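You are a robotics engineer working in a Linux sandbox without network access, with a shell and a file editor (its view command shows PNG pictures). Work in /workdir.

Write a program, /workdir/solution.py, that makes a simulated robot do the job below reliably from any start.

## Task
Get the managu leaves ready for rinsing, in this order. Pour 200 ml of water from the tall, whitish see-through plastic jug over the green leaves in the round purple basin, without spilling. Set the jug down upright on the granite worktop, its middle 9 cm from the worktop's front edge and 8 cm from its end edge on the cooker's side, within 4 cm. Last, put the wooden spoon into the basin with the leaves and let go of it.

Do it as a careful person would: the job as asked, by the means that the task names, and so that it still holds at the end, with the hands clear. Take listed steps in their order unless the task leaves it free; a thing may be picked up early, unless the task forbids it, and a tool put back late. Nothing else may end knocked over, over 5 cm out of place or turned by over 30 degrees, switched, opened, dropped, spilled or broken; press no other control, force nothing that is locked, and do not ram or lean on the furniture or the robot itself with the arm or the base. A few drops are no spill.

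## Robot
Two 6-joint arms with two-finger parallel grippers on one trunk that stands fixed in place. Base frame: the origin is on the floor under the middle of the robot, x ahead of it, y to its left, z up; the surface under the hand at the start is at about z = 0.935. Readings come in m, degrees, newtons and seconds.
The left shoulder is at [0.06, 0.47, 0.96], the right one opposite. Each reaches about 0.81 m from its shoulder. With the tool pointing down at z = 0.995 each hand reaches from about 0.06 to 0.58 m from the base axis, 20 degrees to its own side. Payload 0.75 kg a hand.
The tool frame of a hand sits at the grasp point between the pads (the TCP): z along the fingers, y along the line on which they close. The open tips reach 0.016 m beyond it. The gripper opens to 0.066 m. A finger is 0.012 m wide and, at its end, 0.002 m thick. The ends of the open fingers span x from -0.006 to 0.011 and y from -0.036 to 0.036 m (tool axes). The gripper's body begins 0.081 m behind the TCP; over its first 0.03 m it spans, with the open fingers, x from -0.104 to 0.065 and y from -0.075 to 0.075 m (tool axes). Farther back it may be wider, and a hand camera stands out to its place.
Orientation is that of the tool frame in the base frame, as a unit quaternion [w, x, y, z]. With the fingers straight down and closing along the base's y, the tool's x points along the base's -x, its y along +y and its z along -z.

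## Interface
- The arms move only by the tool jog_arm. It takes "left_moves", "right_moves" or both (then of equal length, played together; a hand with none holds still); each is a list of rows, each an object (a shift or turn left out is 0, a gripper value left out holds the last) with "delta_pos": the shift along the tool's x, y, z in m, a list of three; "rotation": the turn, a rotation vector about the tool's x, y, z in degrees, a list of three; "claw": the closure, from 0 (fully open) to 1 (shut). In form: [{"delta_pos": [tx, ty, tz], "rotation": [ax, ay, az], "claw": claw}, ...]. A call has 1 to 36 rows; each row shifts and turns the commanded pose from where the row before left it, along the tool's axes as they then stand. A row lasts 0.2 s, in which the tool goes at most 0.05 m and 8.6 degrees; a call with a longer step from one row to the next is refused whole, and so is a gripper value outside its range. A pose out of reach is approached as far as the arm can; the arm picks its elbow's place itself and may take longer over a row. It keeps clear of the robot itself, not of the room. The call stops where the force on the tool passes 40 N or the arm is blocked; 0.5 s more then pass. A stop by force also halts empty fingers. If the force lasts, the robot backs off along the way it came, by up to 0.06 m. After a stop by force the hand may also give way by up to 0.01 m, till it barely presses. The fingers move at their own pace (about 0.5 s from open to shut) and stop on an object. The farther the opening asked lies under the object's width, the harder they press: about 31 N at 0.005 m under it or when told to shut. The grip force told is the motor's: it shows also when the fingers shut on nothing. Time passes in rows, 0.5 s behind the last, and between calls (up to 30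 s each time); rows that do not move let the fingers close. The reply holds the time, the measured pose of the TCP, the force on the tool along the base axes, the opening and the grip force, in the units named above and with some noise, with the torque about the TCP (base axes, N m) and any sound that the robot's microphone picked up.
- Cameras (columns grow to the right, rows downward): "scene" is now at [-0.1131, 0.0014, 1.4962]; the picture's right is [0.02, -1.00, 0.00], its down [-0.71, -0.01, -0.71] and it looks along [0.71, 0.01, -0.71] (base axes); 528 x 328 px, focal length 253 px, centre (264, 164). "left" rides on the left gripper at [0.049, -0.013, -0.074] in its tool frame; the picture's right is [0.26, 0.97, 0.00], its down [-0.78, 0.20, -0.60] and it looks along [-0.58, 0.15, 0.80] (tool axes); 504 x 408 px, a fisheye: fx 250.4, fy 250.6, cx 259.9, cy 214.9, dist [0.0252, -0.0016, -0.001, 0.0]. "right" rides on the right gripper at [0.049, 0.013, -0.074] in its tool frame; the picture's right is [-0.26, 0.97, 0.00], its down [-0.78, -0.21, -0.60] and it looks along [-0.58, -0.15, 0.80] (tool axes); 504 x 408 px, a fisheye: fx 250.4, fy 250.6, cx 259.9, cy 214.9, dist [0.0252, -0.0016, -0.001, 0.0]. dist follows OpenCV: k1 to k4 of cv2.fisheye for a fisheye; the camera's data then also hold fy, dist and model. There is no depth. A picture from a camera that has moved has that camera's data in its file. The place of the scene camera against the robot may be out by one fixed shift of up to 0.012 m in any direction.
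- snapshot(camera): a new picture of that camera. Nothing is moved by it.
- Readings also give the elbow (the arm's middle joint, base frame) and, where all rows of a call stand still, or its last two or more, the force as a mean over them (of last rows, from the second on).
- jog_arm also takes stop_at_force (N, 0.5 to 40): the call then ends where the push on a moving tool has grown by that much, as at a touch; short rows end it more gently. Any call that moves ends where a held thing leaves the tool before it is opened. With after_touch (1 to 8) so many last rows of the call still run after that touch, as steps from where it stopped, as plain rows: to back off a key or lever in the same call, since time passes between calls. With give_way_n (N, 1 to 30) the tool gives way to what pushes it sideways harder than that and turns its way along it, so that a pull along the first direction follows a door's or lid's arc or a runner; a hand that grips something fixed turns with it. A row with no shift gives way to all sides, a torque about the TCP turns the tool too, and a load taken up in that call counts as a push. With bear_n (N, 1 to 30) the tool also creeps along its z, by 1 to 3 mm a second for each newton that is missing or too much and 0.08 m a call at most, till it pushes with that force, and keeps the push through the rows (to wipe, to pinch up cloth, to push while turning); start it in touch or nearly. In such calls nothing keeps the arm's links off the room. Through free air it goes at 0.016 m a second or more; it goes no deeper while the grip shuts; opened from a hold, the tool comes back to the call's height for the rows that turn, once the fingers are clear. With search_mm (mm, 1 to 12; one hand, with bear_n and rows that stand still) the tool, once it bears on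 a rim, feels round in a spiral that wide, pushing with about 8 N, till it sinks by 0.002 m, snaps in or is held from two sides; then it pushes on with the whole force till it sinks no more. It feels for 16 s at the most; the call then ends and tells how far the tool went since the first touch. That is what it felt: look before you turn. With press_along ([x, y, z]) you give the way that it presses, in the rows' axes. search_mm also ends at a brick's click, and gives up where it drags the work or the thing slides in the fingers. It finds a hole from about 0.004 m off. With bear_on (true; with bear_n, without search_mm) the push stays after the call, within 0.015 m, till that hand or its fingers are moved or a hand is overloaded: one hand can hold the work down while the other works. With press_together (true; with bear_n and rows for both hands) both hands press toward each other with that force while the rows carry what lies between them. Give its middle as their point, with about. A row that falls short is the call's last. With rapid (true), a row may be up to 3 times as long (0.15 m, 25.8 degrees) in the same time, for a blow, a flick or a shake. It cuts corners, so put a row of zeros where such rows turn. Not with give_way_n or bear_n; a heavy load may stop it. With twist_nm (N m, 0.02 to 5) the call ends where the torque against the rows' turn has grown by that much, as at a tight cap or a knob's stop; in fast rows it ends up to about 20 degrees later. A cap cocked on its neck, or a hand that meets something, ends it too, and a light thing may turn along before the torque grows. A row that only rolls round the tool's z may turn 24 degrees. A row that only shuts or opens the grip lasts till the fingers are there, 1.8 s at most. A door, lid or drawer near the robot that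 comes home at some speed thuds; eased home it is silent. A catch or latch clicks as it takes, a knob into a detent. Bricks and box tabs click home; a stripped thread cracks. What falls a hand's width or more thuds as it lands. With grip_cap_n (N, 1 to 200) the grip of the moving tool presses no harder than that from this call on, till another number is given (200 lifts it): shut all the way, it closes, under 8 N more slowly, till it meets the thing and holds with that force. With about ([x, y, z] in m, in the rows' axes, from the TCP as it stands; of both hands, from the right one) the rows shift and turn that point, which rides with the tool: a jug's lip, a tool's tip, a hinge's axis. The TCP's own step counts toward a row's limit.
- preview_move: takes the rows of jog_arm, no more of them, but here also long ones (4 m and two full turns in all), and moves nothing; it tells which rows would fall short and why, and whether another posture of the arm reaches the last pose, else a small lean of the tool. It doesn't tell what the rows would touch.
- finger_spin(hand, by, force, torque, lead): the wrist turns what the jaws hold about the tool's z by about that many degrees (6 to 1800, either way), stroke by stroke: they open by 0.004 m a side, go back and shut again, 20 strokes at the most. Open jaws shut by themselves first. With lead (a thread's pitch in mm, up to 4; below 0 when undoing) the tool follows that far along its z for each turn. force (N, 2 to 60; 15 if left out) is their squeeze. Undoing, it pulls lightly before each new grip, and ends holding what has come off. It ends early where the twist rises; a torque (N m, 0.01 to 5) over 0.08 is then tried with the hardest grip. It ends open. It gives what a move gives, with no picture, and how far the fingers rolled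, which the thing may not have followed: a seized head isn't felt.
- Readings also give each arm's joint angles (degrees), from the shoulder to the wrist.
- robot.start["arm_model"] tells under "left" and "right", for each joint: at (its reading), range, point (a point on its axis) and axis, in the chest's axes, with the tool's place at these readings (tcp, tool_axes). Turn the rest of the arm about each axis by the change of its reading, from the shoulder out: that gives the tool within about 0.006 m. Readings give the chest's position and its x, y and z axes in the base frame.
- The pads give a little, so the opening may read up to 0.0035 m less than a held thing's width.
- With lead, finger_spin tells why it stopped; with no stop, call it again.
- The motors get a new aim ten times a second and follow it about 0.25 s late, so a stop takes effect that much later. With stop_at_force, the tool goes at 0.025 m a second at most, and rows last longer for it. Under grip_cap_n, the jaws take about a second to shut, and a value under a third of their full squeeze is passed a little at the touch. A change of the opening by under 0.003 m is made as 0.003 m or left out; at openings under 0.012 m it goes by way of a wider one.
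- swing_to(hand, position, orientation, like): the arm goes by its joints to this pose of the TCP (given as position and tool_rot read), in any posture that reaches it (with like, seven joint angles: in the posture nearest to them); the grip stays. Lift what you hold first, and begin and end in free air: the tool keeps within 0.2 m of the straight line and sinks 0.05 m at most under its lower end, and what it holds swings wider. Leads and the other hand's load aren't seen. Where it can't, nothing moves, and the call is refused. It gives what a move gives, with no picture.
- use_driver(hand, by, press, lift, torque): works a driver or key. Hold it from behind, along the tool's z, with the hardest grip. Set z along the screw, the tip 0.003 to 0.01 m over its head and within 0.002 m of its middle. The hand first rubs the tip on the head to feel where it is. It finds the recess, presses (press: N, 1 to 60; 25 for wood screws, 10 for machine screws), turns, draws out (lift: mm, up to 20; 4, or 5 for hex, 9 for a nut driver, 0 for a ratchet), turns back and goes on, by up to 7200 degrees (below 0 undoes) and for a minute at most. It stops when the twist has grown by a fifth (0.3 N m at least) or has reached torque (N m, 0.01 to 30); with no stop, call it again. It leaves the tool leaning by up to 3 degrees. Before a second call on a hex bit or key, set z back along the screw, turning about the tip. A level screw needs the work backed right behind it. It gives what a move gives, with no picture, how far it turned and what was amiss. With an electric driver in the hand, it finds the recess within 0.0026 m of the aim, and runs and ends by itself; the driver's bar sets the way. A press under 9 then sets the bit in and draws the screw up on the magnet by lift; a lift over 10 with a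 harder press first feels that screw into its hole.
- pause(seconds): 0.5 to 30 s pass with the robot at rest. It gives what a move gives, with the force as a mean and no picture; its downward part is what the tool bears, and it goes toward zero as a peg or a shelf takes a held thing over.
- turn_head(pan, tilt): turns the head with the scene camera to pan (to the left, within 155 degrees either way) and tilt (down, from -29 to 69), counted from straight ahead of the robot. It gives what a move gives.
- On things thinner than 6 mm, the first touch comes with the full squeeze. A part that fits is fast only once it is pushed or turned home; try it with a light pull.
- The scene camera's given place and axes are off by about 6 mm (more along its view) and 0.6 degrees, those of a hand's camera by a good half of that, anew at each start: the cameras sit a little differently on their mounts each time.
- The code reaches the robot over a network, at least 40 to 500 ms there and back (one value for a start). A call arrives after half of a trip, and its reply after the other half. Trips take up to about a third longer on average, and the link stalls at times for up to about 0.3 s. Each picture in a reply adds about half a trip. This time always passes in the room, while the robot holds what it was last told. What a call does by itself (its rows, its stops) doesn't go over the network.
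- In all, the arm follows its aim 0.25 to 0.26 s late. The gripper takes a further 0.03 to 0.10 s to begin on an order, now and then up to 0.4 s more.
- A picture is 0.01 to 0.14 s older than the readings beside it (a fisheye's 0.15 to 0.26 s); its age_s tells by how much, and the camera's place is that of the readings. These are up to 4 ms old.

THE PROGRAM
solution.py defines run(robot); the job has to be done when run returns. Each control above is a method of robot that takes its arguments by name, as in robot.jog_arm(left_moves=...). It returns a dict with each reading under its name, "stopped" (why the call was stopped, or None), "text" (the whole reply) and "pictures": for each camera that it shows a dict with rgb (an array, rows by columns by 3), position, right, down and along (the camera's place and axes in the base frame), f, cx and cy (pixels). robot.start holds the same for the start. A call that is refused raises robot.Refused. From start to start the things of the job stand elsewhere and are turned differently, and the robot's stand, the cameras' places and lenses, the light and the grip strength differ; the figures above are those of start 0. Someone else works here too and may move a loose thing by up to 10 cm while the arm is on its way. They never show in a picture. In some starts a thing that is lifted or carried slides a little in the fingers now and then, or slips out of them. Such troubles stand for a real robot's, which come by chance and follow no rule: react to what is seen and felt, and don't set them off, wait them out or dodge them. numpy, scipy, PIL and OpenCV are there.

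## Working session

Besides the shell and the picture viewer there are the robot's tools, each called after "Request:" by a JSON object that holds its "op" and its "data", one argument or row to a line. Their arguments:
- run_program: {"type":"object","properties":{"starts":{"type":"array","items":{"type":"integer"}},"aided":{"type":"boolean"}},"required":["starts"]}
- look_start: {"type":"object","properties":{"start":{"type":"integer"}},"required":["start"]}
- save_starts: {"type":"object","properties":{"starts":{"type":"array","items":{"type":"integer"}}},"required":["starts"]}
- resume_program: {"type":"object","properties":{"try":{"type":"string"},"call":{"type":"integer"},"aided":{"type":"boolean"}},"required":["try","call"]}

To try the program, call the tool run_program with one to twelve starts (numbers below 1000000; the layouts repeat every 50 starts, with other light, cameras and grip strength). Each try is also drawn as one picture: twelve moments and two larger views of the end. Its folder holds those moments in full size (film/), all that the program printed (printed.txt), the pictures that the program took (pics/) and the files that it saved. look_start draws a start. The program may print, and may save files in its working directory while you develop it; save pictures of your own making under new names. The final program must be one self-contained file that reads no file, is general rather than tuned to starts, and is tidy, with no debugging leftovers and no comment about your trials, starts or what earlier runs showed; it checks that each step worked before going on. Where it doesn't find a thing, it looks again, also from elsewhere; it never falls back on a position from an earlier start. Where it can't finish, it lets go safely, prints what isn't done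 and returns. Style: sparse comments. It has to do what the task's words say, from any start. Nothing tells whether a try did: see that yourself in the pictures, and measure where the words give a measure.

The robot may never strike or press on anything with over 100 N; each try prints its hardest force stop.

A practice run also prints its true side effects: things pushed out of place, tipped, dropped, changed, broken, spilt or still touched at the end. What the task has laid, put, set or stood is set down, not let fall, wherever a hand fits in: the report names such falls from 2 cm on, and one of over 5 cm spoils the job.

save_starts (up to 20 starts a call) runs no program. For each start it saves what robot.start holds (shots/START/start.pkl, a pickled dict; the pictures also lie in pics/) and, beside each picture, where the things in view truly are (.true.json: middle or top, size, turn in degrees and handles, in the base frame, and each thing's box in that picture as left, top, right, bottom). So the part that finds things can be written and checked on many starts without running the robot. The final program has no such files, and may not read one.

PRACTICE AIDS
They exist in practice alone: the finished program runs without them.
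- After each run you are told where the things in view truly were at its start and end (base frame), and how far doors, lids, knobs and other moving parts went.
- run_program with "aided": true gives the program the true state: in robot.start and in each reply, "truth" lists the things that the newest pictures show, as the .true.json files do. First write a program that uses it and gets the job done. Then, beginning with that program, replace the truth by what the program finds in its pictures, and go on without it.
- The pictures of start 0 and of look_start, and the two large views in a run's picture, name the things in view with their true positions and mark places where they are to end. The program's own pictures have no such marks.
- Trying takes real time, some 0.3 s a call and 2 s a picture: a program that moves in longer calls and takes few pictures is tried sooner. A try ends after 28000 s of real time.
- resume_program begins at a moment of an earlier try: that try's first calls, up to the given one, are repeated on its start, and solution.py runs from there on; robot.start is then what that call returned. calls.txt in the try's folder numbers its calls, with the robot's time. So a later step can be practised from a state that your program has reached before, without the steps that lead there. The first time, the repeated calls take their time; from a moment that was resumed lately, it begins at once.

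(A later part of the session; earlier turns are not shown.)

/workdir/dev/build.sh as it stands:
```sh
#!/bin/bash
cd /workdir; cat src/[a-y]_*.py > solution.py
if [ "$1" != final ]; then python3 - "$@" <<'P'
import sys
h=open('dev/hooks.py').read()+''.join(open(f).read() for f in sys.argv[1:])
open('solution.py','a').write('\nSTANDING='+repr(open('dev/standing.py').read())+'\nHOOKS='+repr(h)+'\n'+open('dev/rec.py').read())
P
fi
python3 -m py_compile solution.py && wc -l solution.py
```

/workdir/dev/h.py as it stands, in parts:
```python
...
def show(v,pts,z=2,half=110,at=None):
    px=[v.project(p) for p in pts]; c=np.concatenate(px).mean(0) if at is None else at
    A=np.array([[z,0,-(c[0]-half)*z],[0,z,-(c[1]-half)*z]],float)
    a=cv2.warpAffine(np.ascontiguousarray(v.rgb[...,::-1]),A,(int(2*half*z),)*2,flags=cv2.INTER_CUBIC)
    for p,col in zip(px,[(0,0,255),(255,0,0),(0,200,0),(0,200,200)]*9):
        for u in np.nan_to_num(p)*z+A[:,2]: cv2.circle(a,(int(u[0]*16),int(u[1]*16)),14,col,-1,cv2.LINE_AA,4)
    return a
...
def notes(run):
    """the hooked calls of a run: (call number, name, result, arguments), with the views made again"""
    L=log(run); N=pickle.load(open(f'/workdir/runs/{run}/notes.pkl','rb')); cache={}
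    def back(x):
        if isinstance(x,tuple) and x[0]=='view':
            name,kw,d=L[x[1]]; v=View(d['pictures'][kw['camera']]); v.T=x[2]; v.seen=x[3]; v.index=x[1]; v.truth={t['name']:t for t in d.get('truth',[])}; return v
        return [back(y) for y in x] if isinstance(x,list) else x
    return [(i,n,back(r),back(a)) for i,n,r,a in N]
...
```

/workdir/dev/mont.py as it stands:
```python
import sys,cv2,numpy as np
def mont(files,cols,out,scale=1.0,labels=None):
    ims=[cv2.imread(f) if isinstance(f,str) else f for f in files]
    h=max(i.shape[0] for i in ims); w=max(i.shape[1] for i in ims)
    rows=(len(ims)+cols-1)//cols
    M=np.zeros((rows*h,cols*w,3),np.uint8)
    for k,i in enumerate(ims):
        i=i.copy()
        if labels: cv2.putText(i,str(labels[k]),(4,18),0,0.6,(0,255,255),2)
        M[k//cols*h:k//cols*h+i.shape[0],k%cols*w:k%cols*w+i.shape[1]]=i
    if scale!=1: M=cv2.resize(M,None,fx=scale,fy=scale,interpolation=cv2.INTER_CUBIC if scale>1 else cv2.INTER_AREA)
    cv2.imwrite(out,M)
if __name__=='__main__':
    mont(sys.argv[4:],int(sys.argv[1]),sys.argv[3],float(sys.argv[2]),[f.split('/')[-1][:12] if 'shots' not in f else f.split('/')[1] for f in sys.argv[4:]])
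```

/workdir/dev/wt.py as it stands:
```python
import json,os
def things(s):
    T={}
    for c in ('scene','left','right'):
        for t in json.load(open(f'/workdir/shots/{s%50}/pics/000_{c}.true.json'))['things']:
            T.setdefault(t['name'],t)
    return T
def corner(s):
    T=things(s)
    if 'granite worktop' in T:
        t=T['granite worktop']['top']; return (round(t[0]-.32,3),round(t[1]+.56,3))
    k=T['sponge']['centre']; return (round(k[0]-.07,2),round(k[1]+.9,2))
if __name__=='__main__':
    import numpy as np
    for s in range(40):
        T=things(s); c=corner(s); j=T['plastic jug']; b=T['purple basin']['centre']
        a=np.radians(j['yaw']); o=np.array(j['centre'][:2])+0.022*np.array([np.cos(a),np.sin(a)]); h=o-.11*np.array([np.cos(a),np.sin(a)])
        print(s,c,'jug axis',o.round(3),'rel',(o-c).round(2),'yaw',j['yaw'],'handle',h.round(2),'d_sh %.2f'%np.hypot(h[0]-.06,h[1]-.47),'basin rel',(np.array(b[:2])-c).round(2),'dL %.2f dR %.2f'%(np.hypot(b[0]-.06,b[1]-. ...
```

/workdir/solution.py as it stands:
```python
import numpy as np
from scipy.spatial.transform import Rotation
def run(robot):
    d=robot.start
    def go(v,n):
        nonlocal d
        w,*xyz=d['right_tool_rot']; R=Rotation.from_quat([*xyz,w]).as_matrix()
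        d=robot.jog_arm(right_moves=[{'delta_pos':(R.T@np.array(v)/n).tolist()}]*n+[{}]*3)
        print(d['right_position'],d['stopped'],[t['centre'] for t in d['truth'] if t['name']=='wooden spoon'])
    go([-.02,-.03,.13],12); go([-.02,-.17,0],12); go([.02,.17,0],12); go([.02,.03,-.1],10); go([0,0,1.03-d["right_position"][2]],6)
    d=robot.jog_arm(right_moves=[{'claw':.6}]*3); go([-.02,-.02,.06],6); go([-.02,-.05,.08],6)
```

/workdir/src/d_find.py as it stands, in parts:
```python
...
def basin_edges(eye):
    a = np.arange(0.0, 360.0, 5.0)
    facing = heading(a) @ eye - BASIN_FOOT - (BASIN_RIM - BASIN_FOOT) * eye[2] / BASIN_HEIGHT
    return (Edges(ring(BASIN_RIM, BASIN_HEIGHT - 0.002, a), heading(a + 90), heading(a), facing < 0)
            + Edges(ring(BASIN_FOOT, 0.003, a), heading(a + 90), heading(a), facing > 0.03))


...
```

```bash
cd /workdir; cat dev/feas.py dev/hooks.py dev/rec.py dev/h.py dev/sub.py dev/summ.py dev/tl.py
```

```text
exec(open('/workdir/dev/h.py').read())
rng=np.random.default_rng(int(sys.argv[1])); jit=float(sys.argv[2])
for s in (map(int,sys.argv[3].split(',')) if len(sys.argv)>3 else range(40)):
    r=Fake(); r.start=start(s); job=Job(r); room=job.room; T=things(s); t0=time.time()
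    L,R=job.left,job.right
    if jit:
        for a in (L,R): a.calibration.x[:6]=rng.normal(size=6)*Calibration.SPREAD[:6]*[0,0,0,1,1,1]
    room.corner=np.array([*corner(s),TOP]); room.basin=np.array([*T['purple basin']['centre'][:2],TOP]); room.jug=standing(truejug(s)); room.jug_doubt=0
    sp=T['wooden spoon']; room.spoon=pose([*sp['centre'][:2],TOP+SPOON_AXIS],rz(sp['yaw']))
    goal=job.goal(); rate,top=job.rate_grips(); w=rate(room.jug[None])[:,0]; msg='w %.2f/%.2f'%(w.max(),top)
    if w.max()<=.5*top:
        here=room.jug[:3,3]
        places = np.array([here, (here + goal) / 2, goal, goal + [0.06, 0, 0], goal + [0.12, 0, 0]])
        places = places[np.all((places - room.corner)[:, :2] * [1, -1] > 0.062, 1)]
        e,g,path=plan_turn(L,room,places,lambda j:rate(j).max(0))
        msg+=' TURN %.2f'%e
        if e>0: room.jug=shifted(path[-1],-HOVER*UP); w=rate(room.jug[None])[:,0]; msg+=' to %d w %.2f'%(azimuth(room.jug[:3,0]),w.max())
    lean=LEANS[np.argmax(w)]; g=handle_grip(lean)
    e,spot,b=plan_pour(L,room,g); msg+=' lean %d pour %.2f b%d'%(lean,e,b)
    e,path=plan_carry(L,room,shifted(room.jug,.04*UP),pouring(spot,b,np.array([0.])),g); msg+=' carry %.2f h%.2f t%d q5 %d'%(e,path[:,2,3].max()-TOP,max(map(tilt_of,path)),L.calibration.readings(path@g)[:,4].min())
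    goals=job.goal_poses(); ease=taking_ease(L,room,goals,g)
    st=tipped(pouring(spot,b,80.),.55*LIP,-30)
    e,path=plan_carry(L,room,st,shifted(goals[ease>min(.8,ease.max()-.1)],HOVER*UP),g); msg+=' back %.2f y%d rise %.2f'%(e,azimuth(path[-1,:3,0]),path[12,2,3]-(path[0,2,3]+path[-1,2,3])/2)
    room.jug=shifted(path[-1],-HOVER*UP); X,Y=np.meshgrid(PLAN_X,PLAN_Y,indexing='ij'); room.free=np.maximum(np.min([np.hypot(X-room.corner[0]-a,Y-room.corner[1]-b)-.05 for a,b in ((.11,-.78),(.24,-.76),(.07,-.9),(.356,-.49),(.38,-.5),(.45,-.5),(.42,-.35))],0),0); g,to=plan_spoon(R,room) if len(sys.argv)<5 else (None,None)
    print(s,'yaw %d'%truejug(s)[2],msg,'| spoon',g is not None and ('%.2f %d %d'%(g[0,3],np.degrees(np.arcsin(g[0,2])),np.degrees(np.arcsin(g[1,2])))),'' if to is None else 'SHIFT %d'%azimuth(to[:3,0]),'%.0fs'%(time.time()-t0),flush=True)
exec(STANDING)
QUIET=lambda r,*a:None
def _fj(r,views,near):
    if r[0] is None: return 'None'
    try: w=read_standing_water([v for v in views if evidence(v,r[0],round_edges)>0],r[0])
    except Exception: w=None
    return f'{jp(r[0])} need{r[1]} {tj()} water {w and round(w)}' if r[1]==0 or abs(wrap(azimuth(r[0][:3,0])-REC.truth.get('plastic jug',{}).get('yaw',0)))>5 else None
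hook('find_jug',_fj)
hook('find_corner',QUIET)
hook('find_basin',lambda r,v:'None' if r is None and v.dist is None else None)
def _fs(r,views,c):
    t=REC.truth.get('wooden spoon')
    if len(views)==3: return 'None (3)' if r is None else None
    if r is None or t is None: return 'None' if r is None else None
    d=rz(-t['yaw'])@(r[:3,3]-t['centre'])
    if np.abs(d).max()>.006 or not lies_flat(r): return '%s off %s tilt %d'%(jp(r),(d*1e3).round(),t['tilt'])
hook('find_spoon',_fs)
hook('fit_standing',QUIET)
hook('fit_held',QUIET)
hook('see_standing',lambda r,j,off:f'align {(1e3*(r-j.room.jug[:3,3]))[:2].round()}' if off>.02 and apart(r,j.room.jug[:3,3])>.012 else None,Job)
hook('read_water',lambda r,*a:f'low share {r[2]:.2f} V {r[1]:.0f}' if r[2]<=.68 else None)
WL=[]
hook('see_water',lambda r,j,*a:WL.append('%.1f:%.0f'%(tilt_of(j.held),r)),Job)
hook('see_held',lambda r,j:None if r else f'not seen {jp(j.held)}',Job)
hook('tip_back',lambda r,j:(f'full {j.full and round(j.full)} poured {j.poured:.0f} '+' '.join(WL),WL.clear())[0],Job)
hook('wood_in_basin',lambda r,*a:f'{r*1e4:.1f} cm2' if r else None)
hook('plan_turn',lambda r,*a:f'{r[0]:.2f} {jp(r[2][-1]) if r[0] else None}')
hook('plan_carry',lambda r,*a:f'{r[0]:.2f} top {r[1][:,2,3].max()-TOP:.2f} roll {np.degrees(np.abs(r[1][:,2,1]).max()):.0f}' if r[0]<.7 or np.abs(r[1][:,2,1]).max()>.07 else None)
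def gs(g): return '(a%.2f l%d r%d f%d)'%(g[0,3]+.016*g[0,2],round(np.degrees(np.arcsin(g[0,2]))),round(np.degrees(np.arcsin(g[1,2]))),g[0,0]>0)
hook('plan_spoon',lambda r,arm,*a:f'{arm.side[0]} {None if r[0] is None else gs(r[0])} {jp(r[1])}')
hook('take_spoon',QUIET,Job)
hook('lay_spoon',lambda r,j,s:f'b{azimuth(s[:3,0]):.0f} roll {np.degrees(np.arcsin(s[2,1]/.94)):.0f}',Job)
hook('look_round',lambda r,j:f'corner {j.room.corner[:2]} L {j.left.calibration.x[3:6].round()} R {j.right.calibration.x[[0,3,4,5]].round()}',Job)


# ======== dev only
import pickle, time, traceback
np.set_printoptions(precision=3, suppress=True, linewidth=200)
class Rec:
    def __init__(s, robot):
        s.r=robot; s.start=robot.start; s.Refused=robot.Refused; s.log=[('start',{},robot.start)]; s.clock=0; s.truth={}; s.see(robot.start)
    def see(s,d):
        s.clock=d.get('clock',s.clock)
        for t in d.get('truth',[]) or []: s.truth[t['name']]=t
        if d.get('stopped'): say('STOPPED',d['stopped'])
        for k in d:
            if 'sound' in k or 'hear' in k or 'out of reach' in k: say('NOTE',k,d[k])
    def __getattr__(s,name):
        def f(**kw):
            d=getattr(s.r,name)(**kw); s.log.append((name,kw,d)); s.see(d); return d
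        return f
REC=None
NOTES=[]
def say(*a):
    print('[%d %.0f]'%(len(REC.log)-1,REC.clock) if REC else '',*[('%.3f'%x if isinstance(x,float) else x) for x in a],flush=True)
def jp(T):
    return None if T is None else '(%.4f %.4f %.4f y%.1f t%.1f)'%(*T[:3,3],azimuth(T[:3,0]) if T[2,2]>.7 else azimuth(T[:3,2]),tilt_of(T))
def tj():
    t=REC.truth.get('plastic jug')
    if not t: return ''
    if t['tilt']<10: return 'true(%.3f %.3f %.3f y%d t%d)'%(*(np.array(t['centre'])+.0166*heading(t['yaw']))[:2],t['foot_top_z'][0],t['yaw'],t['tilt'])
    return 'true(y%d t%d)'%(t['yaw'],t['tilt'])
def plain(x):
    if isinstance(x,View): return ('view',x.index if hasattr(x,'index') else None,x.T.copy(),x.seen)
    if isinstance(x,(list,tuple)): return [plain(y) for y in x]
    return x if isinstance(x,(np.ndarray,float,int,str,np.number)) else None
def keep(name,r,a): NOTES.append((len(REC.log)-1,name,plain(r),plain(a)))
_vi=View.__init__
def _vinit(s,d):
    _vi(s,d); s.index=len(REC.log)-1
View.__init__=_vinit
def hook(name,show,cls=None):
    f=getattr(cls,name) if cls else globals()[name]
    def g(*a,**k):
        r=f(*a,**k)
        keep(name,r,a)
        m=show(r,*a)
        if m is not None: say(name,m)
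        return r
    setattr(cls,name,g) if cls else globals().__setitem__(name,g)
exec(HOOKS)
_run=run
def run(robot):
    global REC
    REC=Rec(robot); t0=time.process_time()
    try: _run(REC)
    except Exception: traceback.print_exc(limit=-4); print(traceback.format_exc().splitlines()[-1])
    finally:
        say('end cpu',time.process_time()-t0)
        if type(robot).__name__!='Replay': pickle.dump(REC.log,open('log.pkl','wb')); pickle.dump(NOTES,open('notes.pkl','wb'))
import glob,pickle,sys,json,time
sys.path.insert(0,'/workdir/dev')
exec(''.join(open(f).read() for f in sorted(glob.glob('/workdir/src/[a-y]_*.py'))))
from mont import mont
from wt import things,corner
np.set_printoptions(precision=4,suppress=True,linewidth=170)
def start(s): return pickle.load(open(f'/workdir/shots/{s}/start.pkl','rb'))
def tool_of(d,side):
    q=d[side+'_tool_rot']; return pose(d[side+'_position'],Rotation.from_quat([*q[1:],q[0]]).as_matrix())
def calib(d,side): return Calibration(side,tool_of(d,side),View(d['pictures'][side]).told)
def loadview(f):
    d=json.load(open(f[:-4]+'.json')); d['rgb']=cv2.imread(f)[...,::-1].copy(); return View(d)
def truejug(t):
    if isinstance(t,int): t=things(t)['plastic jug']
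    return np.array([*(np.array(t['centre'])+.0166*heading(t['yaw']))[:2],t['yaw']])
def show(v,pts,z=2,half=110,at=None):
    px=[v.project(p) for p in pts]; c=np.concatenate(px).mean(0) if at is None else at
    A=np.array([[z,0,-(c[0]-half)*z],[0,z,-(c[1]-half)*z]],float)
    a=cv2.warpAffine(np.ascontiguousarray(v.rgb[...,::-1]),A,(int(2*half*z),)*2,flags=cv2.INTER_CUBIC)
    for p,col in zip(px,[(0,0,255),(255,0,0),(0,200,0),(0,200,200)]*9):
        for u in np.nan_to_num(p)*z+A[:,2]: cv2.circle(a,(int(u[0]*16),int(u[1]*16)),14,col,-1,cv2.LINE_AA,4)
    return a
def log(run): return pickle.load(open(f'/workdir/runs/{run}/log.pkl','rb'))
class Fake: pass
def rebuild(run,upto=10**9,calibrating=None):
    """arms and views from a log; calibrating: set of call numbers, default first 5 right and 6 left"""
    L=log(run); r=Fake(); r.start=L[0][2]; room=Room(); A={s:Arm(r,s,room) for s in ('left','right')}; A['left'].partner=A['right']; A['right'].partner=A['left']; V={}; n={'left':0,'right':0}
    for i,(name,kw,d) in enumerate(L[:upto+1]):
        if name in('jog_arm','pause'):
            for a in A.values(): a.note(d)
        if name=='snapshot':
            c=kw['camera']; v=View(d['pictures'][c]); v.truth={t['name']:t for t in d.get('truth',[])}; v.cam=c; v.tools={s:a.q for s,a in A.items()}
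            if c!='scene':
                A[c].hooded(v); n[c]+=1
                if (i in calibrating if calibrating else n[c]<=(5 if c=='right' else 6)): A[c].calibration.add(v)
            V[i]=v
    return A,V,L
def jugpose(t):
    return pose(t['centre'],rz(t['yaw'])@ry(t['tilt']))@pose([.0166,0,-.106])
def notes(run):
    """the hooked calls of a run: (call number, name, result, arguments), with the views made again"""
    L=log(run); N=pickle.load(open(f'/workdir/runs/{run}/notes.pkl','rb')); cache={}
    def back(x):
        if isinstance(x,tuple) and x[0]=='view':
            name,kw,d=L[x[1]]; v=View(d['pictures'][kw['camera']]); v.T=x[2]; v.seen=x[3]; v.index=x[1]; v.truth={t['name']:t for t in d.get('truth',[])}; return v
        return [back(y) for y in x] if isinstance(x,list) else x
    return [(i,n,back(r),back(a)) for i,n,r,a in N]
exec(open('/workdir/dev/standing.py').read())
def cases(run,kind):
    out,pics=pickle.load(open(f'/workdir/dev/set/{run}.pkl','rb'))
    def mk(x):
        v=View(pics[x[0]][0]); v.T=x[1]; v.seen=np.unpackbits(x[2])[:v.seen.size].reshape(v.seen.shape); v.truth=pics[x[0]][1]; v.index=x[0]; return v
    for k,vs,T,r,w in out:
        if k==kind: yield [mk(x) for x in vs],T,r,w
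SETS=sorted(f.split('/')[-1][:-4] for f in glob.glob('/workdir/dev/set/*.pkl'))
def sub(f,a,b,n=1):
    f='/workdir/src/'+f if not f.startswith(('dev','/')) else f
    s=open(f).read(); assert s.count(a)==n,(f,a,s.count(a)); open(f,'w').write(s.replace(a,b))
def cut(f,a,b,new):
    """replace from the start of a up to (not including) b"""
    f='/workdir/src/'+f if not f.startswith(('dev','/')) else f
    s=open(f).read(); assert s.count(a)==1,(f,a,s.count(a)); i=s.index(a); j=s.index(b,i+len(a)) if b else len(s); open(f,'w').write(s[:i]+new+s[j:])
import json,pickle,glob,os
for s in sorted(int(x) for x in os.listdir('shots')):
    T={}
    for c in ('scene','left','right'):
        for t in json.load(open(f'shots/{s}/pics/000_{c}.true.json'))['things']:
            T.setdefault(t['name'],t)
    d=pickle.load(open(f'shots/{s}/start.pkl','rb'))
    def f(n):
        t=T.get(n)
        if not t: return 'none'
        return f"{t.get('centre',t.get('top'))} {t['size']} {t['yaw']}"
    print(s,'J',f('plastic jug'),'B',f('purple basin'),'S',f('wooden spoon'),'W',f('granite worktop'), d['head pan, tilt'], d['left_position'])
exec(open('/workdir/dev/h.py').read())
run,a,b=sys.argv[1],int(sys.argv[2]),int(sys.argv[3]); side=sys.argv[4]; name=sys.argv[5] if len(sys.argv)>5 else {'left':'plastic jug','right':'wooden spoon'}[side]
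L=log(run)
for i in range(a,min(b+1,len(L))):
    n,kw,d=L[i]; t=[t for t in d.get('truth',[]) or [] if t['name']==name]
    tt='' if not t else 'true %s y%d t%d'%(np.round(t[0]['centre'],3),t[0]['yaw'],t[0].get('tilt',0))
    if n=='snapshot': print(i,'%.0f'%d.get('clock',0),'snap',kw['camera'],tt); continue
    if side+'_position' not in d: print(i,n,kw); continue
    rows=kw.get(side+'_moves'); T=tool_of(d,side)
    print(i,'%.0f'%d['clock'],n,len(rows) if rows else '-',rows[0].get('claw','') if rows else '',np.round(T[:3,3],3),'z',np.round(T[:3,2],2),'op %.4f'%d[side+'_opening'],'F',d[side+'_grasp_force'],np.round(d[side+'_ft_force']),(d.get('stopped') or '')[:60],d.get('heard',''),tt)
```

```bash
cd /workdir; (timeout 550 python3 dev/feas.py 0 0 $(seq -s, 0 19) x > /tmp/f1.txt 2>&1 &  timeout 550 python3 dev/feas.py 0 0 $(seq -s, 20 39) x > /tmp/f2.txt 2>&1; wait); cat /tmp/f1.txt /tmp/f2.txt | sed 's/| spoon False//'; dev/build.sh
```

```text
0 yaw -86 w 0.93/0.97 lean 8 pour 0.97 b-92 carry 1.00 h0.04 t0 q5 23 back 1.00 y-70 rise 0.00   1s
1 yaw -176 w 0.75/1.00 lean 8 pour 0.88 b-100 carry 1.00 h0.10 t12 q5 16 back 1.00 y-80 rise 0.00   0s
2 yaw -11 w -0.77/1.00 TURN 0.91 to -51 w 1.00 lean 8 pour 1.00 b-100 carry 1.00 h0.04 t0 q5 26 back 1.00 y-130 rise 0.03   1s
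3 yaw 157 w 0.48/1.00 TURN 0.82 to 157 w 0.85 lean 16 pour 0.85 b-100 carry 1.00 h0.04 t11 q5 17 back 1.00 y-100 rise -0.00   1s
4 yaw 10 w -1.67/0.97 TURN 0.86 to -40 w 0.96 lean 8 pour 0.97 b-92 carry 1.00 h0.04 t0 q5 38 back 1.00 y-70 rise 0.00   1s
5 yaw -19 w 0.53/0.95 lean 16 pour 0.95 b-84 carry 1.00 h0.04 t0 q5 32 back 1.00 y-80 rise -0.00   1s
6 yaw -89 w 0.76/0.95 lean 8 pour 0.95 b-84 carry 1.00 h0.04 t0 q5 19 back 1.00 y-70 rise -0.00   1s
7 yaw 11 w -5.94/0.85 TURN 0.60 to -39 w 0.77 lean 0 pour 0.85 b-100 carry 1.00 h0.04 t0 q5 35 back 1.00 y-80 rise 0.00   1s
8 yaw 81 w -5.94/0.95 TURN 0.60 to -49 w 0.95 lean 8 pour 0.95 b-84 carry 1.00 h0.04 t0 q5 32 back 1.00 y-80 rise 0.00   1s
9 yaw -124 w 0.87/1.00 lean 16 pour 0.87 b-100 carry 1.00 h0.04 t12 q5 17 back 1.00 y-100 rise 0.00   1s
10 yaw 9 w -1.38/1.00 TURN 0.88 to -41 w 1.00 lean 8 pour 1.00 b-100 carry 1.00 h0.04 t0 q5 25 back 1.00 y-130 rise 0.00   1s
11 yaw -72 w 0.97/0.97 lean 8 pour 0.97 b-92 carry 1.00 h0.04 t0 q5 29 back 1.00 y-80 rise 0.00   1s
12 yaw -89 w 0.44/0.95 TURN 0.88 to -59 w 0.95 lean 8 pour 0.95 b-84 carry 1.00 h0.04 t0 q5 24 back 1.00 y-59 rise -0.00   1s
13 yaw 176 w -4.29/1.00 TURN 0.88 to 176 w 0.97 lean 16 pour 0.97 b-92 carry 1.00 h0.06 t6 q5 16 back 1.00 y-90 rise 0.00   1s
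14 yaw -136 w 0.70/0.97 lean 8 pour 0.82 b-108 carry 0.83 h0.19 t6 q5 14 back 1.00 y-110 rise 0.00   1s
15 yaw 0 w -0.98/0.95 TURN 0.86 to -40 w 0.95 lean 8 pour 0.95 b-84 carry 1.00 h0.04 t0 q5 37 back 1.00 y-70 rise -0.00   1s
16 yaw -120 w 0.85/0.97 lean 16 pour 0.85 b-92 carry 0.97 h0.07 t6 q5 15 back 1.00 y-90 rise 0.00   1s
17 yaw -83 w 0.81/0.90 lean 0 pour 0.90 b-100 carry 1.00 h0.04 t0 q5 40 back 1.00 y-90 rise 0.00   1s
18 yaw -172 w 0.95/0.97 lean 16 pour 0.95 b-84 carry 1.00 h0.06 t6 q5 18 back 1.00 y-80 rise 0.00   1s
19 yaw 180 w 0.63/0.97 lean 0 pour 0.97 b-92 carry 1.00 h0.07 t24 q5 17 back 1.00 y-80 rise 0.00   0s
20 yaw 168 w -5.94/0.85 TURN 0.64 to -172 w 0.74 lean 16 pour 0.75 b-124 carry 1.00 h0.04 t0 q5 28 back 0.98 y-119 rise 0.00   1s
21 yaw -169 w 0.85/1.00 lean 8 pour 1.00 b-100 carry 1.00 h0.07 t18 q5 16 back 1.00 y-80 rise 0.00   1s
22 yaw -108 w 0.92/0.95 lean 16 pour 0.92 b-76 carry 1.00 h0.07 t6 q5 17 back 1.00 y-80 rise 0.00   1s
23 yaw 20 w -5.94/0.97 TURN 0.75 to -50 w 0.88 lean 8 pour 0.88 b-100 carry 1.00 h0.04 t0 q5 23 back 1.00 y-100 rise -0.00   1s
24 yaw 90 w -1.00/0.98 TURN 0.82 to 160 w 0.97 lean 16 pour 0.97 b-92 carry 1.00 h0.06 t6 q5 17 back 1.00 y-90 rise 0.00   1s
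25 yaw -53 w 0.97/0.97 lean 8 pour 0.97 b-92 carry 1.00 h0.04 t0 q5 34 back 1.00 y-70 rise 0.00   1s
26 yaw -170 w 0.95/0.97 lean 16 pour 0.95 b-84 carry 1.00 h0.06 t6 q5 17 back 1.00 y-80 rise 0.00   1s
27 yaw -175 w 0.63/0.88 lean 8 pour 0.75 b-108 carry 0.72 h0.09 t11 q5 13 back 1.00 y-110 rise 0.00   0s
28 yaw 17 w -5.94/0.97 TURN 0.79 to -33 w 0.97 lean 8 pour 0.97 b-92 carry 1.00 h0.04 t0 q5 31 back 1.00 y-90 rise 0.00   1s
29 yaw -1 w -1.03/0.97 TURN 0.89 to -41 w 0.97 lean 8 pour 0.97 b-92 carry 1.00 h0.04 t0 q5 24 back 1.00 y-90 rise 0.00   1s
30 yaw -81 w 0.55/0.61 lean 0 pour 0.61 b-100 carry 1.00 h0.04 t0 q5 34 back 1.00 y-80 rise 0.00   1s
31 yaw -93 w 0.73/1.00 lean 8 pour 0.88 b-100 carry 1.00 h0.04 t0 q5 25 back 1.00 y-90 rise -0.00   1s
32 yaw 180 w 0.63/0.97 lean 0 pour 0.97 b-92 carry 1.00 h0.07 t24 q5 16 back 1.00 y-80 rise 0.00   0s
33 yaw -100 w 0.73/0.93 lean 8 pour 0.73 b-100 carry 1.00 h0.04 t0 q5 26 back 1.00 y-100 rise -0.00   1s
34 yaw -172 w 0.97/0.97 lean 16 pour 0.97 b-92 carry 1.00 h0.06 t6 q5 16 back 1.00 y-90 rise 0.00   1s
35 yaw -171 w 0.92/0.95 lean 16 pour 0.92 b-76 carry 1.00 h0.06 t6 q5 18 back 1.00 y-80 rise 0.00   1s
36 yaw 6 w -1.51/0.95 TURN 0.84 to -44 w 0.95 lean 8 pour 0.95 b-84 carry 1.00 h0.04 t0 q5 36 back 1.00 y-70 rise -0.00   1s
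37 yaw 97 w -5.94/0.97 TURN 0.73 to 167 w 0.97 lean 16 pour 0.97 b-92 carry 1.00 h0.04 t11 q5 18 back 1.00 y-90 rise 0.00   1s
38 yaw 1 w -1.07/0.97 TURN 0.87 to -49 w 0.97 lean 8 pour 0.97 b-92 carry 1.00 h0.04 t0 q5 25 back 1.00 y-119 rise 0.00   1s
39 yaw -109 w 0.37/0.97 TURN 0.76 to -89 w 0.88 lean 0 pour 0.97 b-92 carry 1.00 h0.04 t0 q5 33 back 1.00 y-80 rise 0.00   1s
1906 solution.py
```

Request:
{"op": "run_program", "data": {
  "starts": [3,7,14,27,52,66],
  "aided": true
}}

```text
start 3: the program ran to its end; ended at 420 s after 206 calls; force stops 0; side effects: none; picture: runs/025_start3/film.png
truly, at the start (base frame, m): plastic jug middle [0.448, 0.217, 1.041], turned 157.0 degrees; purple basin middle [0.394, -0.076, 0.993], turned 4.0 degrees; granite worktop top [0.61, -0.28, 0.935], turned -180.0 degrees; wooden spoon middle [0.428, -0.28, 0.943], turned -11.0 degrees; enamel mug middle [0.4, -0.5, 0.975], turned -140.0 degrees; sponge middle [0.36, -0.62, 0.951]; enamel mug middle [0.53, -0.48, 0.975], turned -60.0 degrees; cereal bowl middle [0.41, -0.76, 0.969], turned -180.0 degrees; small burner cap middle [0.451, 0.688, 0.83], turned 180.0 degrees; front right ring knob middle [0.317, 0.64, 0.767], turned to 0.0 degrees (shut 0.0, open 160.0); kettle switch middle [0.583, -0.747, 0.973], turned to 0.0 degrees (shut 0.0, open 14.0); kettle lid middle [0.681, -0.695, 1.15], turned to -0.0 degrees (shut 0.0, open 82.0)
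truly, at the end (base frame, m): plastic jug middle [0.382, 0.213, 1.041], turned -89.0 degrees; purple basin middle [0.394, -0.076, 0.993], turned 4.0 degrees; granite worktop top [0.61, -0.28, 0.935], turned -180.0 degrees; wooden spoon middle [0.35, -0.093, 1.023], turned 12.0 degrees; enamel mug middle [0.4, -0.5, 0.975], turned -140.0 degrees; sponge middle [0.36, -0.62, 0.951]; enamel mug middle [0.53, -0.48, 0.975], turned -60.0 degrees; cereal bowl middle [0.41, -0.76, 0.969], turned -180.0 degrees; small burner cap middle [0.451, 0.688, 0.83], turned 180.0 degrees; front right ring knob middle [0.317, 0.64, 0.767], turned to 0.0 degrees (shut 0.0, open 160.0); kettle switch middle [0.583, -0.747, 0.973], turned to 0.0 degrees (shut 0.0, open 14.0); kettle lid middle [0.681, -0.695, 1.15], turned to -0.0 degrees (shut 0.0, open 82.0)
truly, parts that move: front right ring knob turns from 0 (shut) to 160 (open) degrees: 0 at the start, 0 to 0 on the way, 0 at the end; kettle switch turns from 0 (shut) to 14 (open) degrees: 0 at the start, 0 to 0 on the way, 0 at the end; kettle lid turns from 0 (shut) to 82 (open) degrees: -0 at the start, -0 to -0 on the way, -0 at the end; top counter drawer slides from 0 (shut) to 400 (open) mm: 0 at the start, 0 to 0 on the way, 0 at the end
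[34 72] find_jug (0.4306 0.2237 0.9381 y156.7 t0.0) need0 true(0.433 0.223 0.935 y157 t0) water 363
[37 80] look_round corner [0.292 0.29 ] L [1. 4. 1.] R [ 0. -1.  1.  2.]
[70 119] plan_carry 1.00 top 0.07 roll 18
[112 200] tip_back full 379 poured 204 62.9:364 67.3:381 68.4:377 67.8:393 69.5:384 70.8:369 73.0:315 74.7:262 77.5:199 77.6:175
  ret = _var(a, axis=axis, dtype=dtype, out=out, ddof=ddof,
  arrmean = um.true_divide(arrmean, div, out=arrmean,
  ret = um.true_divide(
[132 237] find_jug (0.3808 0.1957 0.9377 y-90.9 t0.1) need0 true(0.382 0.196 0.935 y-89 t0) water None
[146 271] find_spoon (0.4349 -0.2764 0.9410 y-10.3 t0.0) off [ 6.  5. -2.] tilt 0
[146 271] plan_spoon r (a0.03 l-10 r14 f0) (0.4320 -0.3082 0.9410 y15.0 t0.0)
[168 333] lay_spoon b15 roll 0
[183 356] find_spoon (0.4285 -0.3081 0.9410 y15.0 t0.0) off [ 7.  3. -2.] tilt 13
[183 356] plan_spoon r (a-0.03 l20 r0 f0) None
[203 418] lay_spoon b12 roll 0
[206 419] wood_in_basin 36.9 cm2
Done: about 204 ml poured, the jug at its place, the spoon in the basin.
[206 419] end cpu 102.029

start 7: the program ran to its end; ended at 446 s after 226 calls; force stops 0; side effects: none; picture: runs/025_start7/film.png
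truly, at the start (base frame, m): plastic jug middle [0.531, 0.245, 1.041], turned 11.0 degrees; purple basin middle [0.458, -0.1, 0.993], turned -95.0 degrees; wooden spoon middle [0.5, -0.3, 0.943], turned 180.0 degrees; enamel mug middle [0.45, -0.45, 0.975], turned -140.0 degrees; sponge middle [0.41, -0.57, 0.951]; enamel mug middle [0.58, -0.43, 0.975], turned -60.0 degrees; cereal bowl middle [0.46, -0.71, 0.969], turned -180.0 degrees; kettle switch middle [0.633, -0.697, 0.973], turned to 0.0 degrees (shut 0.0, open 14.0)
truly, at the end (base frame, m): plastic jug middle [0.434, 0.262, 1.041], turned -79.0 degrees; purple basin middle [0.458, -0.1, 0.993], turned -95.0 degrees; granite worktop top [0.66, -0.23, 0.935], turned -180.0 degrees; wooden spoon middle [0.437, -0.121, 1.022], turned 24.0 degrees; enamel mug middle [0.45, -0.45, 0.975], turned -140.0 degrees; sponge middle [0.41, -0.57, 0.951]; enamel mug middle [0.58, -0.43, 0.975], turned -60.0 degrees; cereal bowl middle [0.46, -0.71, 0.969], turned -180.0 degrees; kettle switch middle [0.633, -0.697, 0.973], turned to 0.0 degrees (shut 0.0, open 14.0)
truly, parts that move: kettle switch turns from 0 (shut) to 14 (open) degrees: 0 at the start, 0 to 0 on the way, 0 at the end; kettle lid turns from 0 (shut) to 82 (open) degrees: -0 at the start, -0 to -0 on the way, -0 at the end; top counter drawer slides from 0 (shut) to 400 (open) mm: 0 at the start, 0 to 0 on the way, 0 at the end
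[24 44] find_jug (0.5510 0.2474 0.9345 y10.8 t0.2) need0 true(0.547 0.248 0.935 y11 t0) water None
[27 50] look_round corner [0.346 0.338] L [-0. -0.  0.] R [-0. -0.  0.  1.]
[29 50] plan_turn 0.59 (0.4960 0.2580 0.9600 y-39.2 t0.0)
[63 102] find_jug (0.5046 0.2633 0.9363 y-37.6 t0.1) need0 true(0.502 0.265 0.935 y-38 t0) water 333
[130 209] tip_back full 329 poured 209 64.9:327 67.5:322 69.5:332 70.5:334 72.9:321 73.8:290 75.9:246 78.0:191 79.7:144 80.5:120
[150 249] find_jug (0.4391 0.2440 0.9366 y-79.5 t0.1) need0 true(0.437 0.246 0.935 y-79 t0) water 133
[164 284] plan_spoon r (a-0.07 l0 r0 f0) (0.4860 -0.2998 0.9410 y30.0 t0.0)
[187 354] lay_spoon b30 roll 0
[202 378] plan_spoon r (a-0.11 l40 r0 f0) None
[223 444] lay_spoon b24 roll 0
[226 445] wood_in_basin 39.0 cm2
Done: about 209 ml poured, the jug at its place, the spoon in the basin.
[226 445] end cpu 93.253

start 14: the program ran to its end; ended at 461 s after 187 calls; force stops 0; side effects: none; picture: runs/025_start14/film.png
truly, at the start (base frame, m): plastic jug middle [0.438, 0.154, 1.041], turned -136.0 degrees; purple basin middle [0.372, -0.127, 0.993], turned -99.0 degrees; granite worktop top [0.56, -0.33, 0.935], turned -180.0 degrees; wooden spoon middle [0.389, -0.37, 0.943], turned -177.0 degrees; enamel mug middle [0.35, -0.55, 0.975], turned -140.0 degrees; enamel mug middle [0.48, -0.53, 0.975], turned -60.0 degrees; sponge middle [0.31, -0.67, 0.951]; small burner cap middle [0.401, 0.638, 0.83], turned 180.0 degrees; cereal bowl middle [0.36, -0.81, 0.969], turned -180.0 degrees; small plastic cup middle [0.596, -0.26, 0.986], turned 180.0 degrees; front right ring knob middle [0.267, 0.59, 0.767], turned to 0.0 degrees (shut 0.0, open 160.0); kettle lid middle [0.631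, -0.745, 1.15], turned to -0.0 degrees (shut 0.0, open 82.0); kettle switch middle [0.533, -0.797, 0.973], turned to 0.0 degrees (shut 0.0, open 14.0); pan support middle [0.541, 0.644, 0.828], turned -180.0 degrees; cutlery caddy middle [0.66, -0.268, 1.007], turned -180.0 degrees
truly, at the end (base frame, m): plastic jug middle [0.334, 0.164, 1.041], turned -93.0 degrees; purple basin middle [0.372, -0.127, 0.993], turned -99.0 degrees; granite worktop top [0.56, -0.33, 0.935], turned -180.0 degrees; wooden spoon middle [0.398, -0.116, 1.02], turned -141.0 degrees; enamel mug middle [0.35, -0.55, 0.975], turned -140.0 degrees; enamel mug middle [0.48, -0.53, 0.975], turned -60.0 degrees; sponge middle [0.31, -0.67, 0.951]; small burner cap middle [0.401, 0.638, 0.83], turned 180.0 degrees; cereal bowl middle [0.36, -0.81, 0.969], turned -180.0 degrees; small plastic cup middle [0.596, -0.26, 0.986], turned 180.0 degrees; front right ring knob middle [0.267, 0.59, 0.767], turned to 0.0 degrees (shut 0.0, open 160.0); pan support middle [0.541, 0.644, 0.828], turned -180.0 degrees; cutlery caddy middle [0.66, -0.268, 1.007], turned -180.0 degrees
truly, parts that move: front right ring knob turns from 0 (shut) to 160 (open) degrees: 0 at the start, 0 to 0 on the way, 0 at the end; kettle lid turns from 0 (shut) to 82 (open) degrees: -0 at the start, -0 to -0 on the way, -0 at the end; kettle switch turns from 0 (shut) to 14 (open) degrees: 0 at the start, 0 to 0 on the way, 0 at the end; top counter drawer slides from 0 (shut) to 400 (open) mm: 0 at the start, 0 to 0 on the way, 0 at the end; wall cupboard light button slides from 0 (shut) to 2 (open) mm: -0 at the start, -0 to -0 on the way, -0 at the end
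[24 54] find_jug (0.4212 0.1444 0.9381 y-136.7 t0.1) need0 true(0.426 0.142 0.935 y-136 t0) water 393
[27 60] look_round corner [0.24 0.24] L [ 2.  1. -4.] R [-0.  1.  2.  0.]
[55 104] plan_carry 1.00 top 0.07 roll 24
[103 213] tip_back full 387 poured 207 63.9:385 67.4:399 68.1:382 68.3:383 71.4:371 72.2:341 73.4:305 75.6:252 77.5:197 77.3:195 77.6:194 77.8:180
[123 255] find_jug (0.3287 0.1492 0.9383 y-94.0 t0.1) need0 true(0.333 0.147 0.935 y-93 t0) water 186
[137 297] plan_spoon r (a0.03 l10 r0 f1) None
[149 350] STOPPED stopped in row 2 (right hand): the held thing left the tool; the commanded pose is now the measured one
Setback: the right hand was stopped: stopped in row 2 (right hand): the held thing left the tool; the commanded pose is now the measured one.
[166 386] plan_spoon r (a0.01 l10 r0 f1) None
[184 458] lay_spoon b-144 roll 0
[187 459] wood_in_basin 57.2 cm2
Done: about 207 ml poured, the jug at its place, the spoon in the basin.
[187 459] end cpu 95.931

start 27: the program ran to its end; ended at 329 s after 166 calls; force stops 0; side effects: none; picture: runs/025_start27/film.png
truly, at the start (base frame, m): plastic jug middle [0.386, 0.13, 1.041], turned -175.0 degrees; purple basin middle [0.424, -0.103, 0.993], turned -180.0 degrees; granite worktop top [0.56, -0.33, 0.935], turned -180.0 degrees; wooden spoon middle [0.36, -0.331, 0.943], turned -8.0 degrees; enamel mug middle [0.35, -0.55, 0.975], turned -140.0 degrees; enamel mug middle [0.48, -0.53, 0.975], turned -60.0 degrees; sponge middle [0.31, -0.67, 0.951]; small burner cap middle [0.401, 0.638, 0.83], turned 180.0 degrees; cereal bowl middle [0.36, -0.81, 0.969], turned -180.0 degrees; small plastic cup middle [0.596, -0.26, 0.986], turned 180.0 degrees; front right ring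 knob middle [0.267, 0.59, 0.767], turned to 0.0 degrees (shut 0.0, open 160.0); kettle lid middle [0.631, -0.745, 1.15], turned to -0.0 degrees (shut 0.0, open 82.0); kettle switch middle [0.533, -0.797, 0.973], turned to 0.0 degrees (shut 0.0, open 14.0); pan support middle [0.541, 0.644, 0.828], turned -180.0 degrees; cutlery caddy middle [0.66, -0.268, 1.007], turned -180.0 degrees
truly, at the end (base frame, m): plastic jug middle [0.335, 0.163, 1.041], turned -109.0 degrees; purple basin middle [0.424, -0.103, 0.993], turned -180.0 degrees; granite worktop top [0.56, -0.33, 0.935], turned -180.0 degrees; wooden spoon middle [0.37, -0.106, 1.027], turned 0.0 degrees; enamel mug middle [0.35, -0.55, 0.975], turned -140.0 degrees; enamel mug middle [0.48, -0.53, 0.975], turned -60.0 degrees; sponge middle [0.31, -0.67, 0.951]; small burner cap middle [0.401, 0.638, 0.83], turned 180.0 degrees; cereal bowl middle [0.36, -0.81, 0.969], turned -180.0 degrees; small plastic cup middle [0.596, -0.26, 0.986], turned 180.0 degrees; front right ring knob middle [0.267, 0.59, 0.767], turned to 0.0 degrees (shut 0.0, open 160.0); pan support middle [0.541, 0.644, 0.828], turned -180.0 degrees; cutlery caddy middle [0.66, -0.268, 1.007], turned -180.0 degrees
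truly, parts that move: front right ring knob turns from 0 (shut) to 160 (open) degrees: 0 at the start, 0 to 0 on the way, 0 at the end; kettle lid turns from 0 (shut) to 82 (open) degrees: -0 at the start, -0 to -0 on the way, -0 at the end; kettle switch turns from 0 (shut) to 14 (open) degrees: 0 at the start, 0 to 0 on the way, 0 at the end; top counter drawer slides from 0 (shut) to 400 (open) mm: 0 at the start, 0 to 0 on the way, 0 at the end
[24 47] find_jug (0.3693 0.1293 0.9377 y-174.9 t0.1) need0 true(0.369 0.129 0.935 y-175 t0) water 363
[27 52] look_round corner [0.246 0.24 ] L [ 1. -0.  1.] R [-1.  1. -1. -0.]
[60 89] plan_carry 0.93 top 0.06 roll 18
[105 177] tip_back full 360 poured 216 63.8:355 67.4:363 68.8:365 69.0:358 70.8:376 72.9:343 73.6:303 76.0:254 78.0:190 78.5:171 79.3:144
[125 214] find_jug (0.3301 0.1471 0.9385 y-109.1 t0.3) need0 true(0.330 0.147 0.935 y-109 t0) water 167
[137 242] find_spoon None (3)
[143 256] find_spoon (0.3667 -0.3348 0.9410 y-8.7 t0.0) off [ 7. -3. -2.] tilt 0
[143 256] plan_spoon r (a-0.05 l20 r0 f1) None
[163 328] lay_spoon b0 roll 0
[166 328] wood_in_basin 32.0 cm2
Done: about 216 ml poured, the jug at its place, the spoon in the basin.
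[166 328] end cpu 57.815

start 52: the program ran to its end; ended at 322 s after 197 calls; force stops 0; side effects: none; picture: runs/025_start52/film.png
truly, at the start (base frame, m): plastic jug middle [0.389, 0.277, 1.041], turned -11.0 degrees; purple basin middle [0.424, -0.047, 0.993], turned -82.0 degrees; wooden spoon middle [0.45, -0.25, 0.943], turned 180.0 degrees; sponge middle [0.36, -0.52, 0.951]; enamel mug middle [0.4, -0.4, 0.975], turned -140.0 degrees; cereal bowl middle [0.41, -0.66, 0.969], turned -180.0 degrees; enamel mug middle [0.53, -0.38, 0.975], turned -60.0 degrees; kettle switch middle [0.583, -0.647, 0.973], turned to 0.0 degrees (shut 0.0, open 14.0); kettle lid middle [0.681, -0.595, 1.15], turned to -0.0 degrees (shut 0.0, open 82.0); kettle middle [0.68, -0.623, 1.049], turned -90.0 degrees
truly, at the end (base frame, m): plastic jug middle [0.384, 0.311, 1.041], turned -132.0 degrees; purple basin middle [0.424, -0.047, 0.993], turned -82.0 degrees; granite worktop top [0.61, -0.18, 0.935], turned -180.0 degrees; wooden spoon middle [0.45, -0.25, 0.943], turned 180.0 degrees; small burner cap middle [0.451, 0.788, 0.83], turned 180.0 degrees; enamel mug middle [0.4, -0.4, 0.975], turned -140.0 degrees; small plastic cup middle [0.646, -0.11, 0.986], turned 180.0 degrees; front right ring knob middle [0.317, 0.74, 0.767], turned to 0.0 degrees (shut 0.0, open 160.0)
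truly, parts that move: kettle switch turns from 0 (shut) to 14 (open) degrees: 0 at the start, 0 to 0 on the way, 0 at the end; kettle lid turns from 0 (shut) to 82 (open) degrees: -0 at the start, -0 to -0 on the way, -0 at the end; top counter drawer slides from 0 (shut) to 400 (open) mm: 0 at the start, 0 to 0 on the way, 0 at the end; front right ring knob turns from 0 (shut) to 160 (open) degrees: 0 at the start, 0 to 0 on the way, 0 at the end
[24 47] find_jug (0.4112 0.2728 0.9386 y-9.4 t0.3) need0 true(0.405 0.274 0.935 y-11 t0) water 324
[25 47] see_standing align [-17.  -3.]
[27 53] look_round corner [0.298 0.386] L [-4. -0.  2.] R [-1.  2. -0.  3.]
[29 53] plan_turn 0.91 (0.4112 0.2728 0.9600 y-49.4 t0.0)
[63 108] find_jug (0.4206 0.2809 0.9389 y-53.0 t0.2) need0 true(0.416 0.282 0.935 y-54 t0) water 329
Setback: the basin was moved.
[105 171] tip_back full None poured 0 
Setback: the basin was moved.
[115 187] tip_back full None poured 0 
Setback: the basin was moved.
[125 203] tip_back full None poured 0 
Setback: the basin was moved.
[135 220] tip_back full None poured 0 
Setback: the basin was moved.
[148 241] tip_back full None poured 0 64.3:310
Setback: the basin was moved.
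[158 256] tip_back full None poured 0 
Setback: the basin was moved.
[168 272] tip_back full None poured 0 
Setback: the basin was moved.
[181 292] tip_back full None poured 0 64.7:319
[182 292] plan_carry 1.00 top 0.19 roll 4
Not done: pour 200 ml of water over the leaves; set the jug down at its place; put the spoon into the basin. About 0 ml were poured.
[197 322] end cpu 34.628

start 66: the program ran to its end; ended at 486 s after 221 calls; force stops 0; side effects: none; picture: runs/025_start66/film.png
truly, at the start (base frame, m): plastic jug middle [0.513, 0.275, 1.041], turned -120.0 degrees; purple basin middle [0.435, -0.025, 0.993], turned 172.0 degrees; wooden spoon middle [0.508, -0.212, 0.943], turned 180.0 degrees; sponge middle [0.36, -0.52, 0.951]; enamel mug middle [0.4, -0.4, 0.975], turned -140.0 degrees; cereal bowl middle [0.41, -0.66, 0.969], turned -180.0 degrees; enamel mug middle [0.53, -0.38, 0.975], turned -60.0 degrees; kettle switch middle [0.583, -0.647, 0.973], turned to 0.0 degrees (shut 0.0, open 14.0); kettle lid middle [0.681, -0.595, 1.15], turned to -0.0 degrees (shut 0.0, open 82.0); kettle middle [0.68, -0.623, 1.049], turned -90.0 degrees
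truly, at the end (base frame, m): plastic jug middle [0.386, 0.312, 1.041], turned -70.0 degrees; purple basin middle [0.435, -0.025, 0.993], turned 172.0 degrees; wooden spoon middle [0.469, -0.051, 1.023], turned 144.0 degrees; sponge middle [0.36, -0.52, 0.951]; enamel mug middle [0.4, -0.4, 0.975], turned -140.0 degrees; cereal bowl middle [0.41, -0.66, 0.969], turned -180.0 degrees; enamel mug middle [0.53, -0.38, 0.975], turned -60.0 degrees; kettle switch middle [0.583, -0.647, 0.973], turned to 0.0 degrees (shut 0.0, open 14.0); kettle lid middle [0.681, -0.595, 1.15], turned to -0.0 degrees (shut 0.0, open 82.0); kettle middle [0.68, -0.623, 1.049], turned -90.0 degrees
truly, parts that move: kettle switch turns from 0 (shut) to 14 (open) degrees: 0 at the start, 0 to 0 on the way, 0 at the end; kettle lid turns from 0 (shut) to 82 (open) degrees: -0 at the start, -0 to -0 on the way, -0 at the end; top counter drawer slides from 0 (shut) to 400 (open) mm: 0 at the start, 0 to 0 on the way, 0 at the end
[24 45] find_jug (0.5054 0.2608 0.9381 y-119.9 t0.1) need0 true(0.505 0.261 0.935 y-120 t0) water 393
[27 51] look_round corner [0.296 0.39 ] L [-2.  2.  1.] R [ 0. -1. -0.  1.]
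[52 87] plan_carry 1.00 top 0.03 roll 13
[97 168] tip_back full 389 poured 213 65.3:388 67.8:381 67.3:396 67.5:389 70.8:393 71.8:368 73.3:318 74.8:268 77.1:208 77.2:199 77.6:175
[119 213] find_jug (0.3932 0.2955 0.9377 y-69.9 t0.1) need0 true(0.392 0.296 0.935 y-70 t0) water 200
[133 243] plan_spoon r (a-0.05 l0 r-14 f0) None
[148 290] STOPPED stopped in row 12 (right hand): the held thing left the tool; the commanded pose is now the measured one
Setback: the right hand was stopped: stopped in row 12 (right hand): the held thing left the tool; the commanded pose is now the measured one.
[165 328] plan_spoon r (a-0.05 l0 r0 f0) None
[180 382] STOPPED stopped in row 9 (right hand): the held thing left the tool; the commanded pose is now the measured one
Setback: the right hand was stopped: stopped in row 9 (right hand): the held thing left the tool; the commanded pose is now the measured one.
[197 419] plan_spoon r (a-0.05 l0 r0 f0) None
[218 485] lay_spoon b144 roll -30
[221 486] wood_in_basin 46.2 cm2
Done: about 213 ml poured, the jug at its place, the spoon in the basin.
[221 486] end cpu 113.525
```

```bash
cd /workdir; cat > /tmp/a.py <<'P'
exec(open('/workdir/dev/h.py').read())
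N=notes('025_start52'); ims=[]
for i,n,r,a in N:
    if n=='find_basin':
        v=a[0]
        print(i,'scene' if v.dist is None else 'hand',None if r is None else r[:2].round(4))
        if v.dist is None and 60<i<125:
            e=basin_edges(v.eye-r); ims.append(show(v,[e.points+r],z=2,half=110))
cv2.imwrite('/tmp/m.png',np.vstack([np.hstack(ims[k:k+4]) for k in range(0,len(ims)//4*4,4)][:3]))
P
python3 /tmp/a.py
```

```text
1 scene [ 0.4523 -0.0528]
29 scene [ 0.4529 -0.0508]
29 hand [ 0.4305 -0.0488]
66 scene [ 0.4527 -0.0521]
66 hand [ 0.431  -0.0491]
90 scene [ 0.4528 -0.052 ]
93 scene [ 0.4524 -0.053 ]
96 scene [ 0.4523 -0.053 ]
99 scene [ 0.4523 -0.0532]
103 scene [ 0.4342 -0.0486]
106 scene [ 0.4524 -0.0531]
109 scene [ 0.4523 -0.0532]
113 scene [ 0.4344 -0.0483]
116 scene [ 0.4523 -0.0531]
119 scene [ 0.4523 -0.053 ]
123 scene [ 0.4344 -0.0483]
126 scene [ 0.4519 -0.0533]
129 scene [ 0.4524 -0.0531]
133 scene [ 0.4345 -0.0485]
136 scene [ 0.4524 -0.0531]
139 scene [ 0.4524 -0.053 ]
143 scene [ 0.4519 -0.0534]
146 scene [ 0.4341 -0.0487]
149 scene [ 0.4524 -0.0529]
152 scene [ 0.4523 -0.0531]
156 scene [ 0.4344 -0.0483]
159 scene [ 0.4523 -0.0531]
162 scene [ 0.4524 -0.053 ]
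166 scene [ 0.4345 -0.0484]
169 scene [ 0.4523 -0.053 ]
172 scene [ 0.4524 -0.053 ]
176 scene [ 0.4518 -0.0533]
179 scene [ 0.4338 -0.0487]
182 scene [ 0.4524 -0.0531]
```

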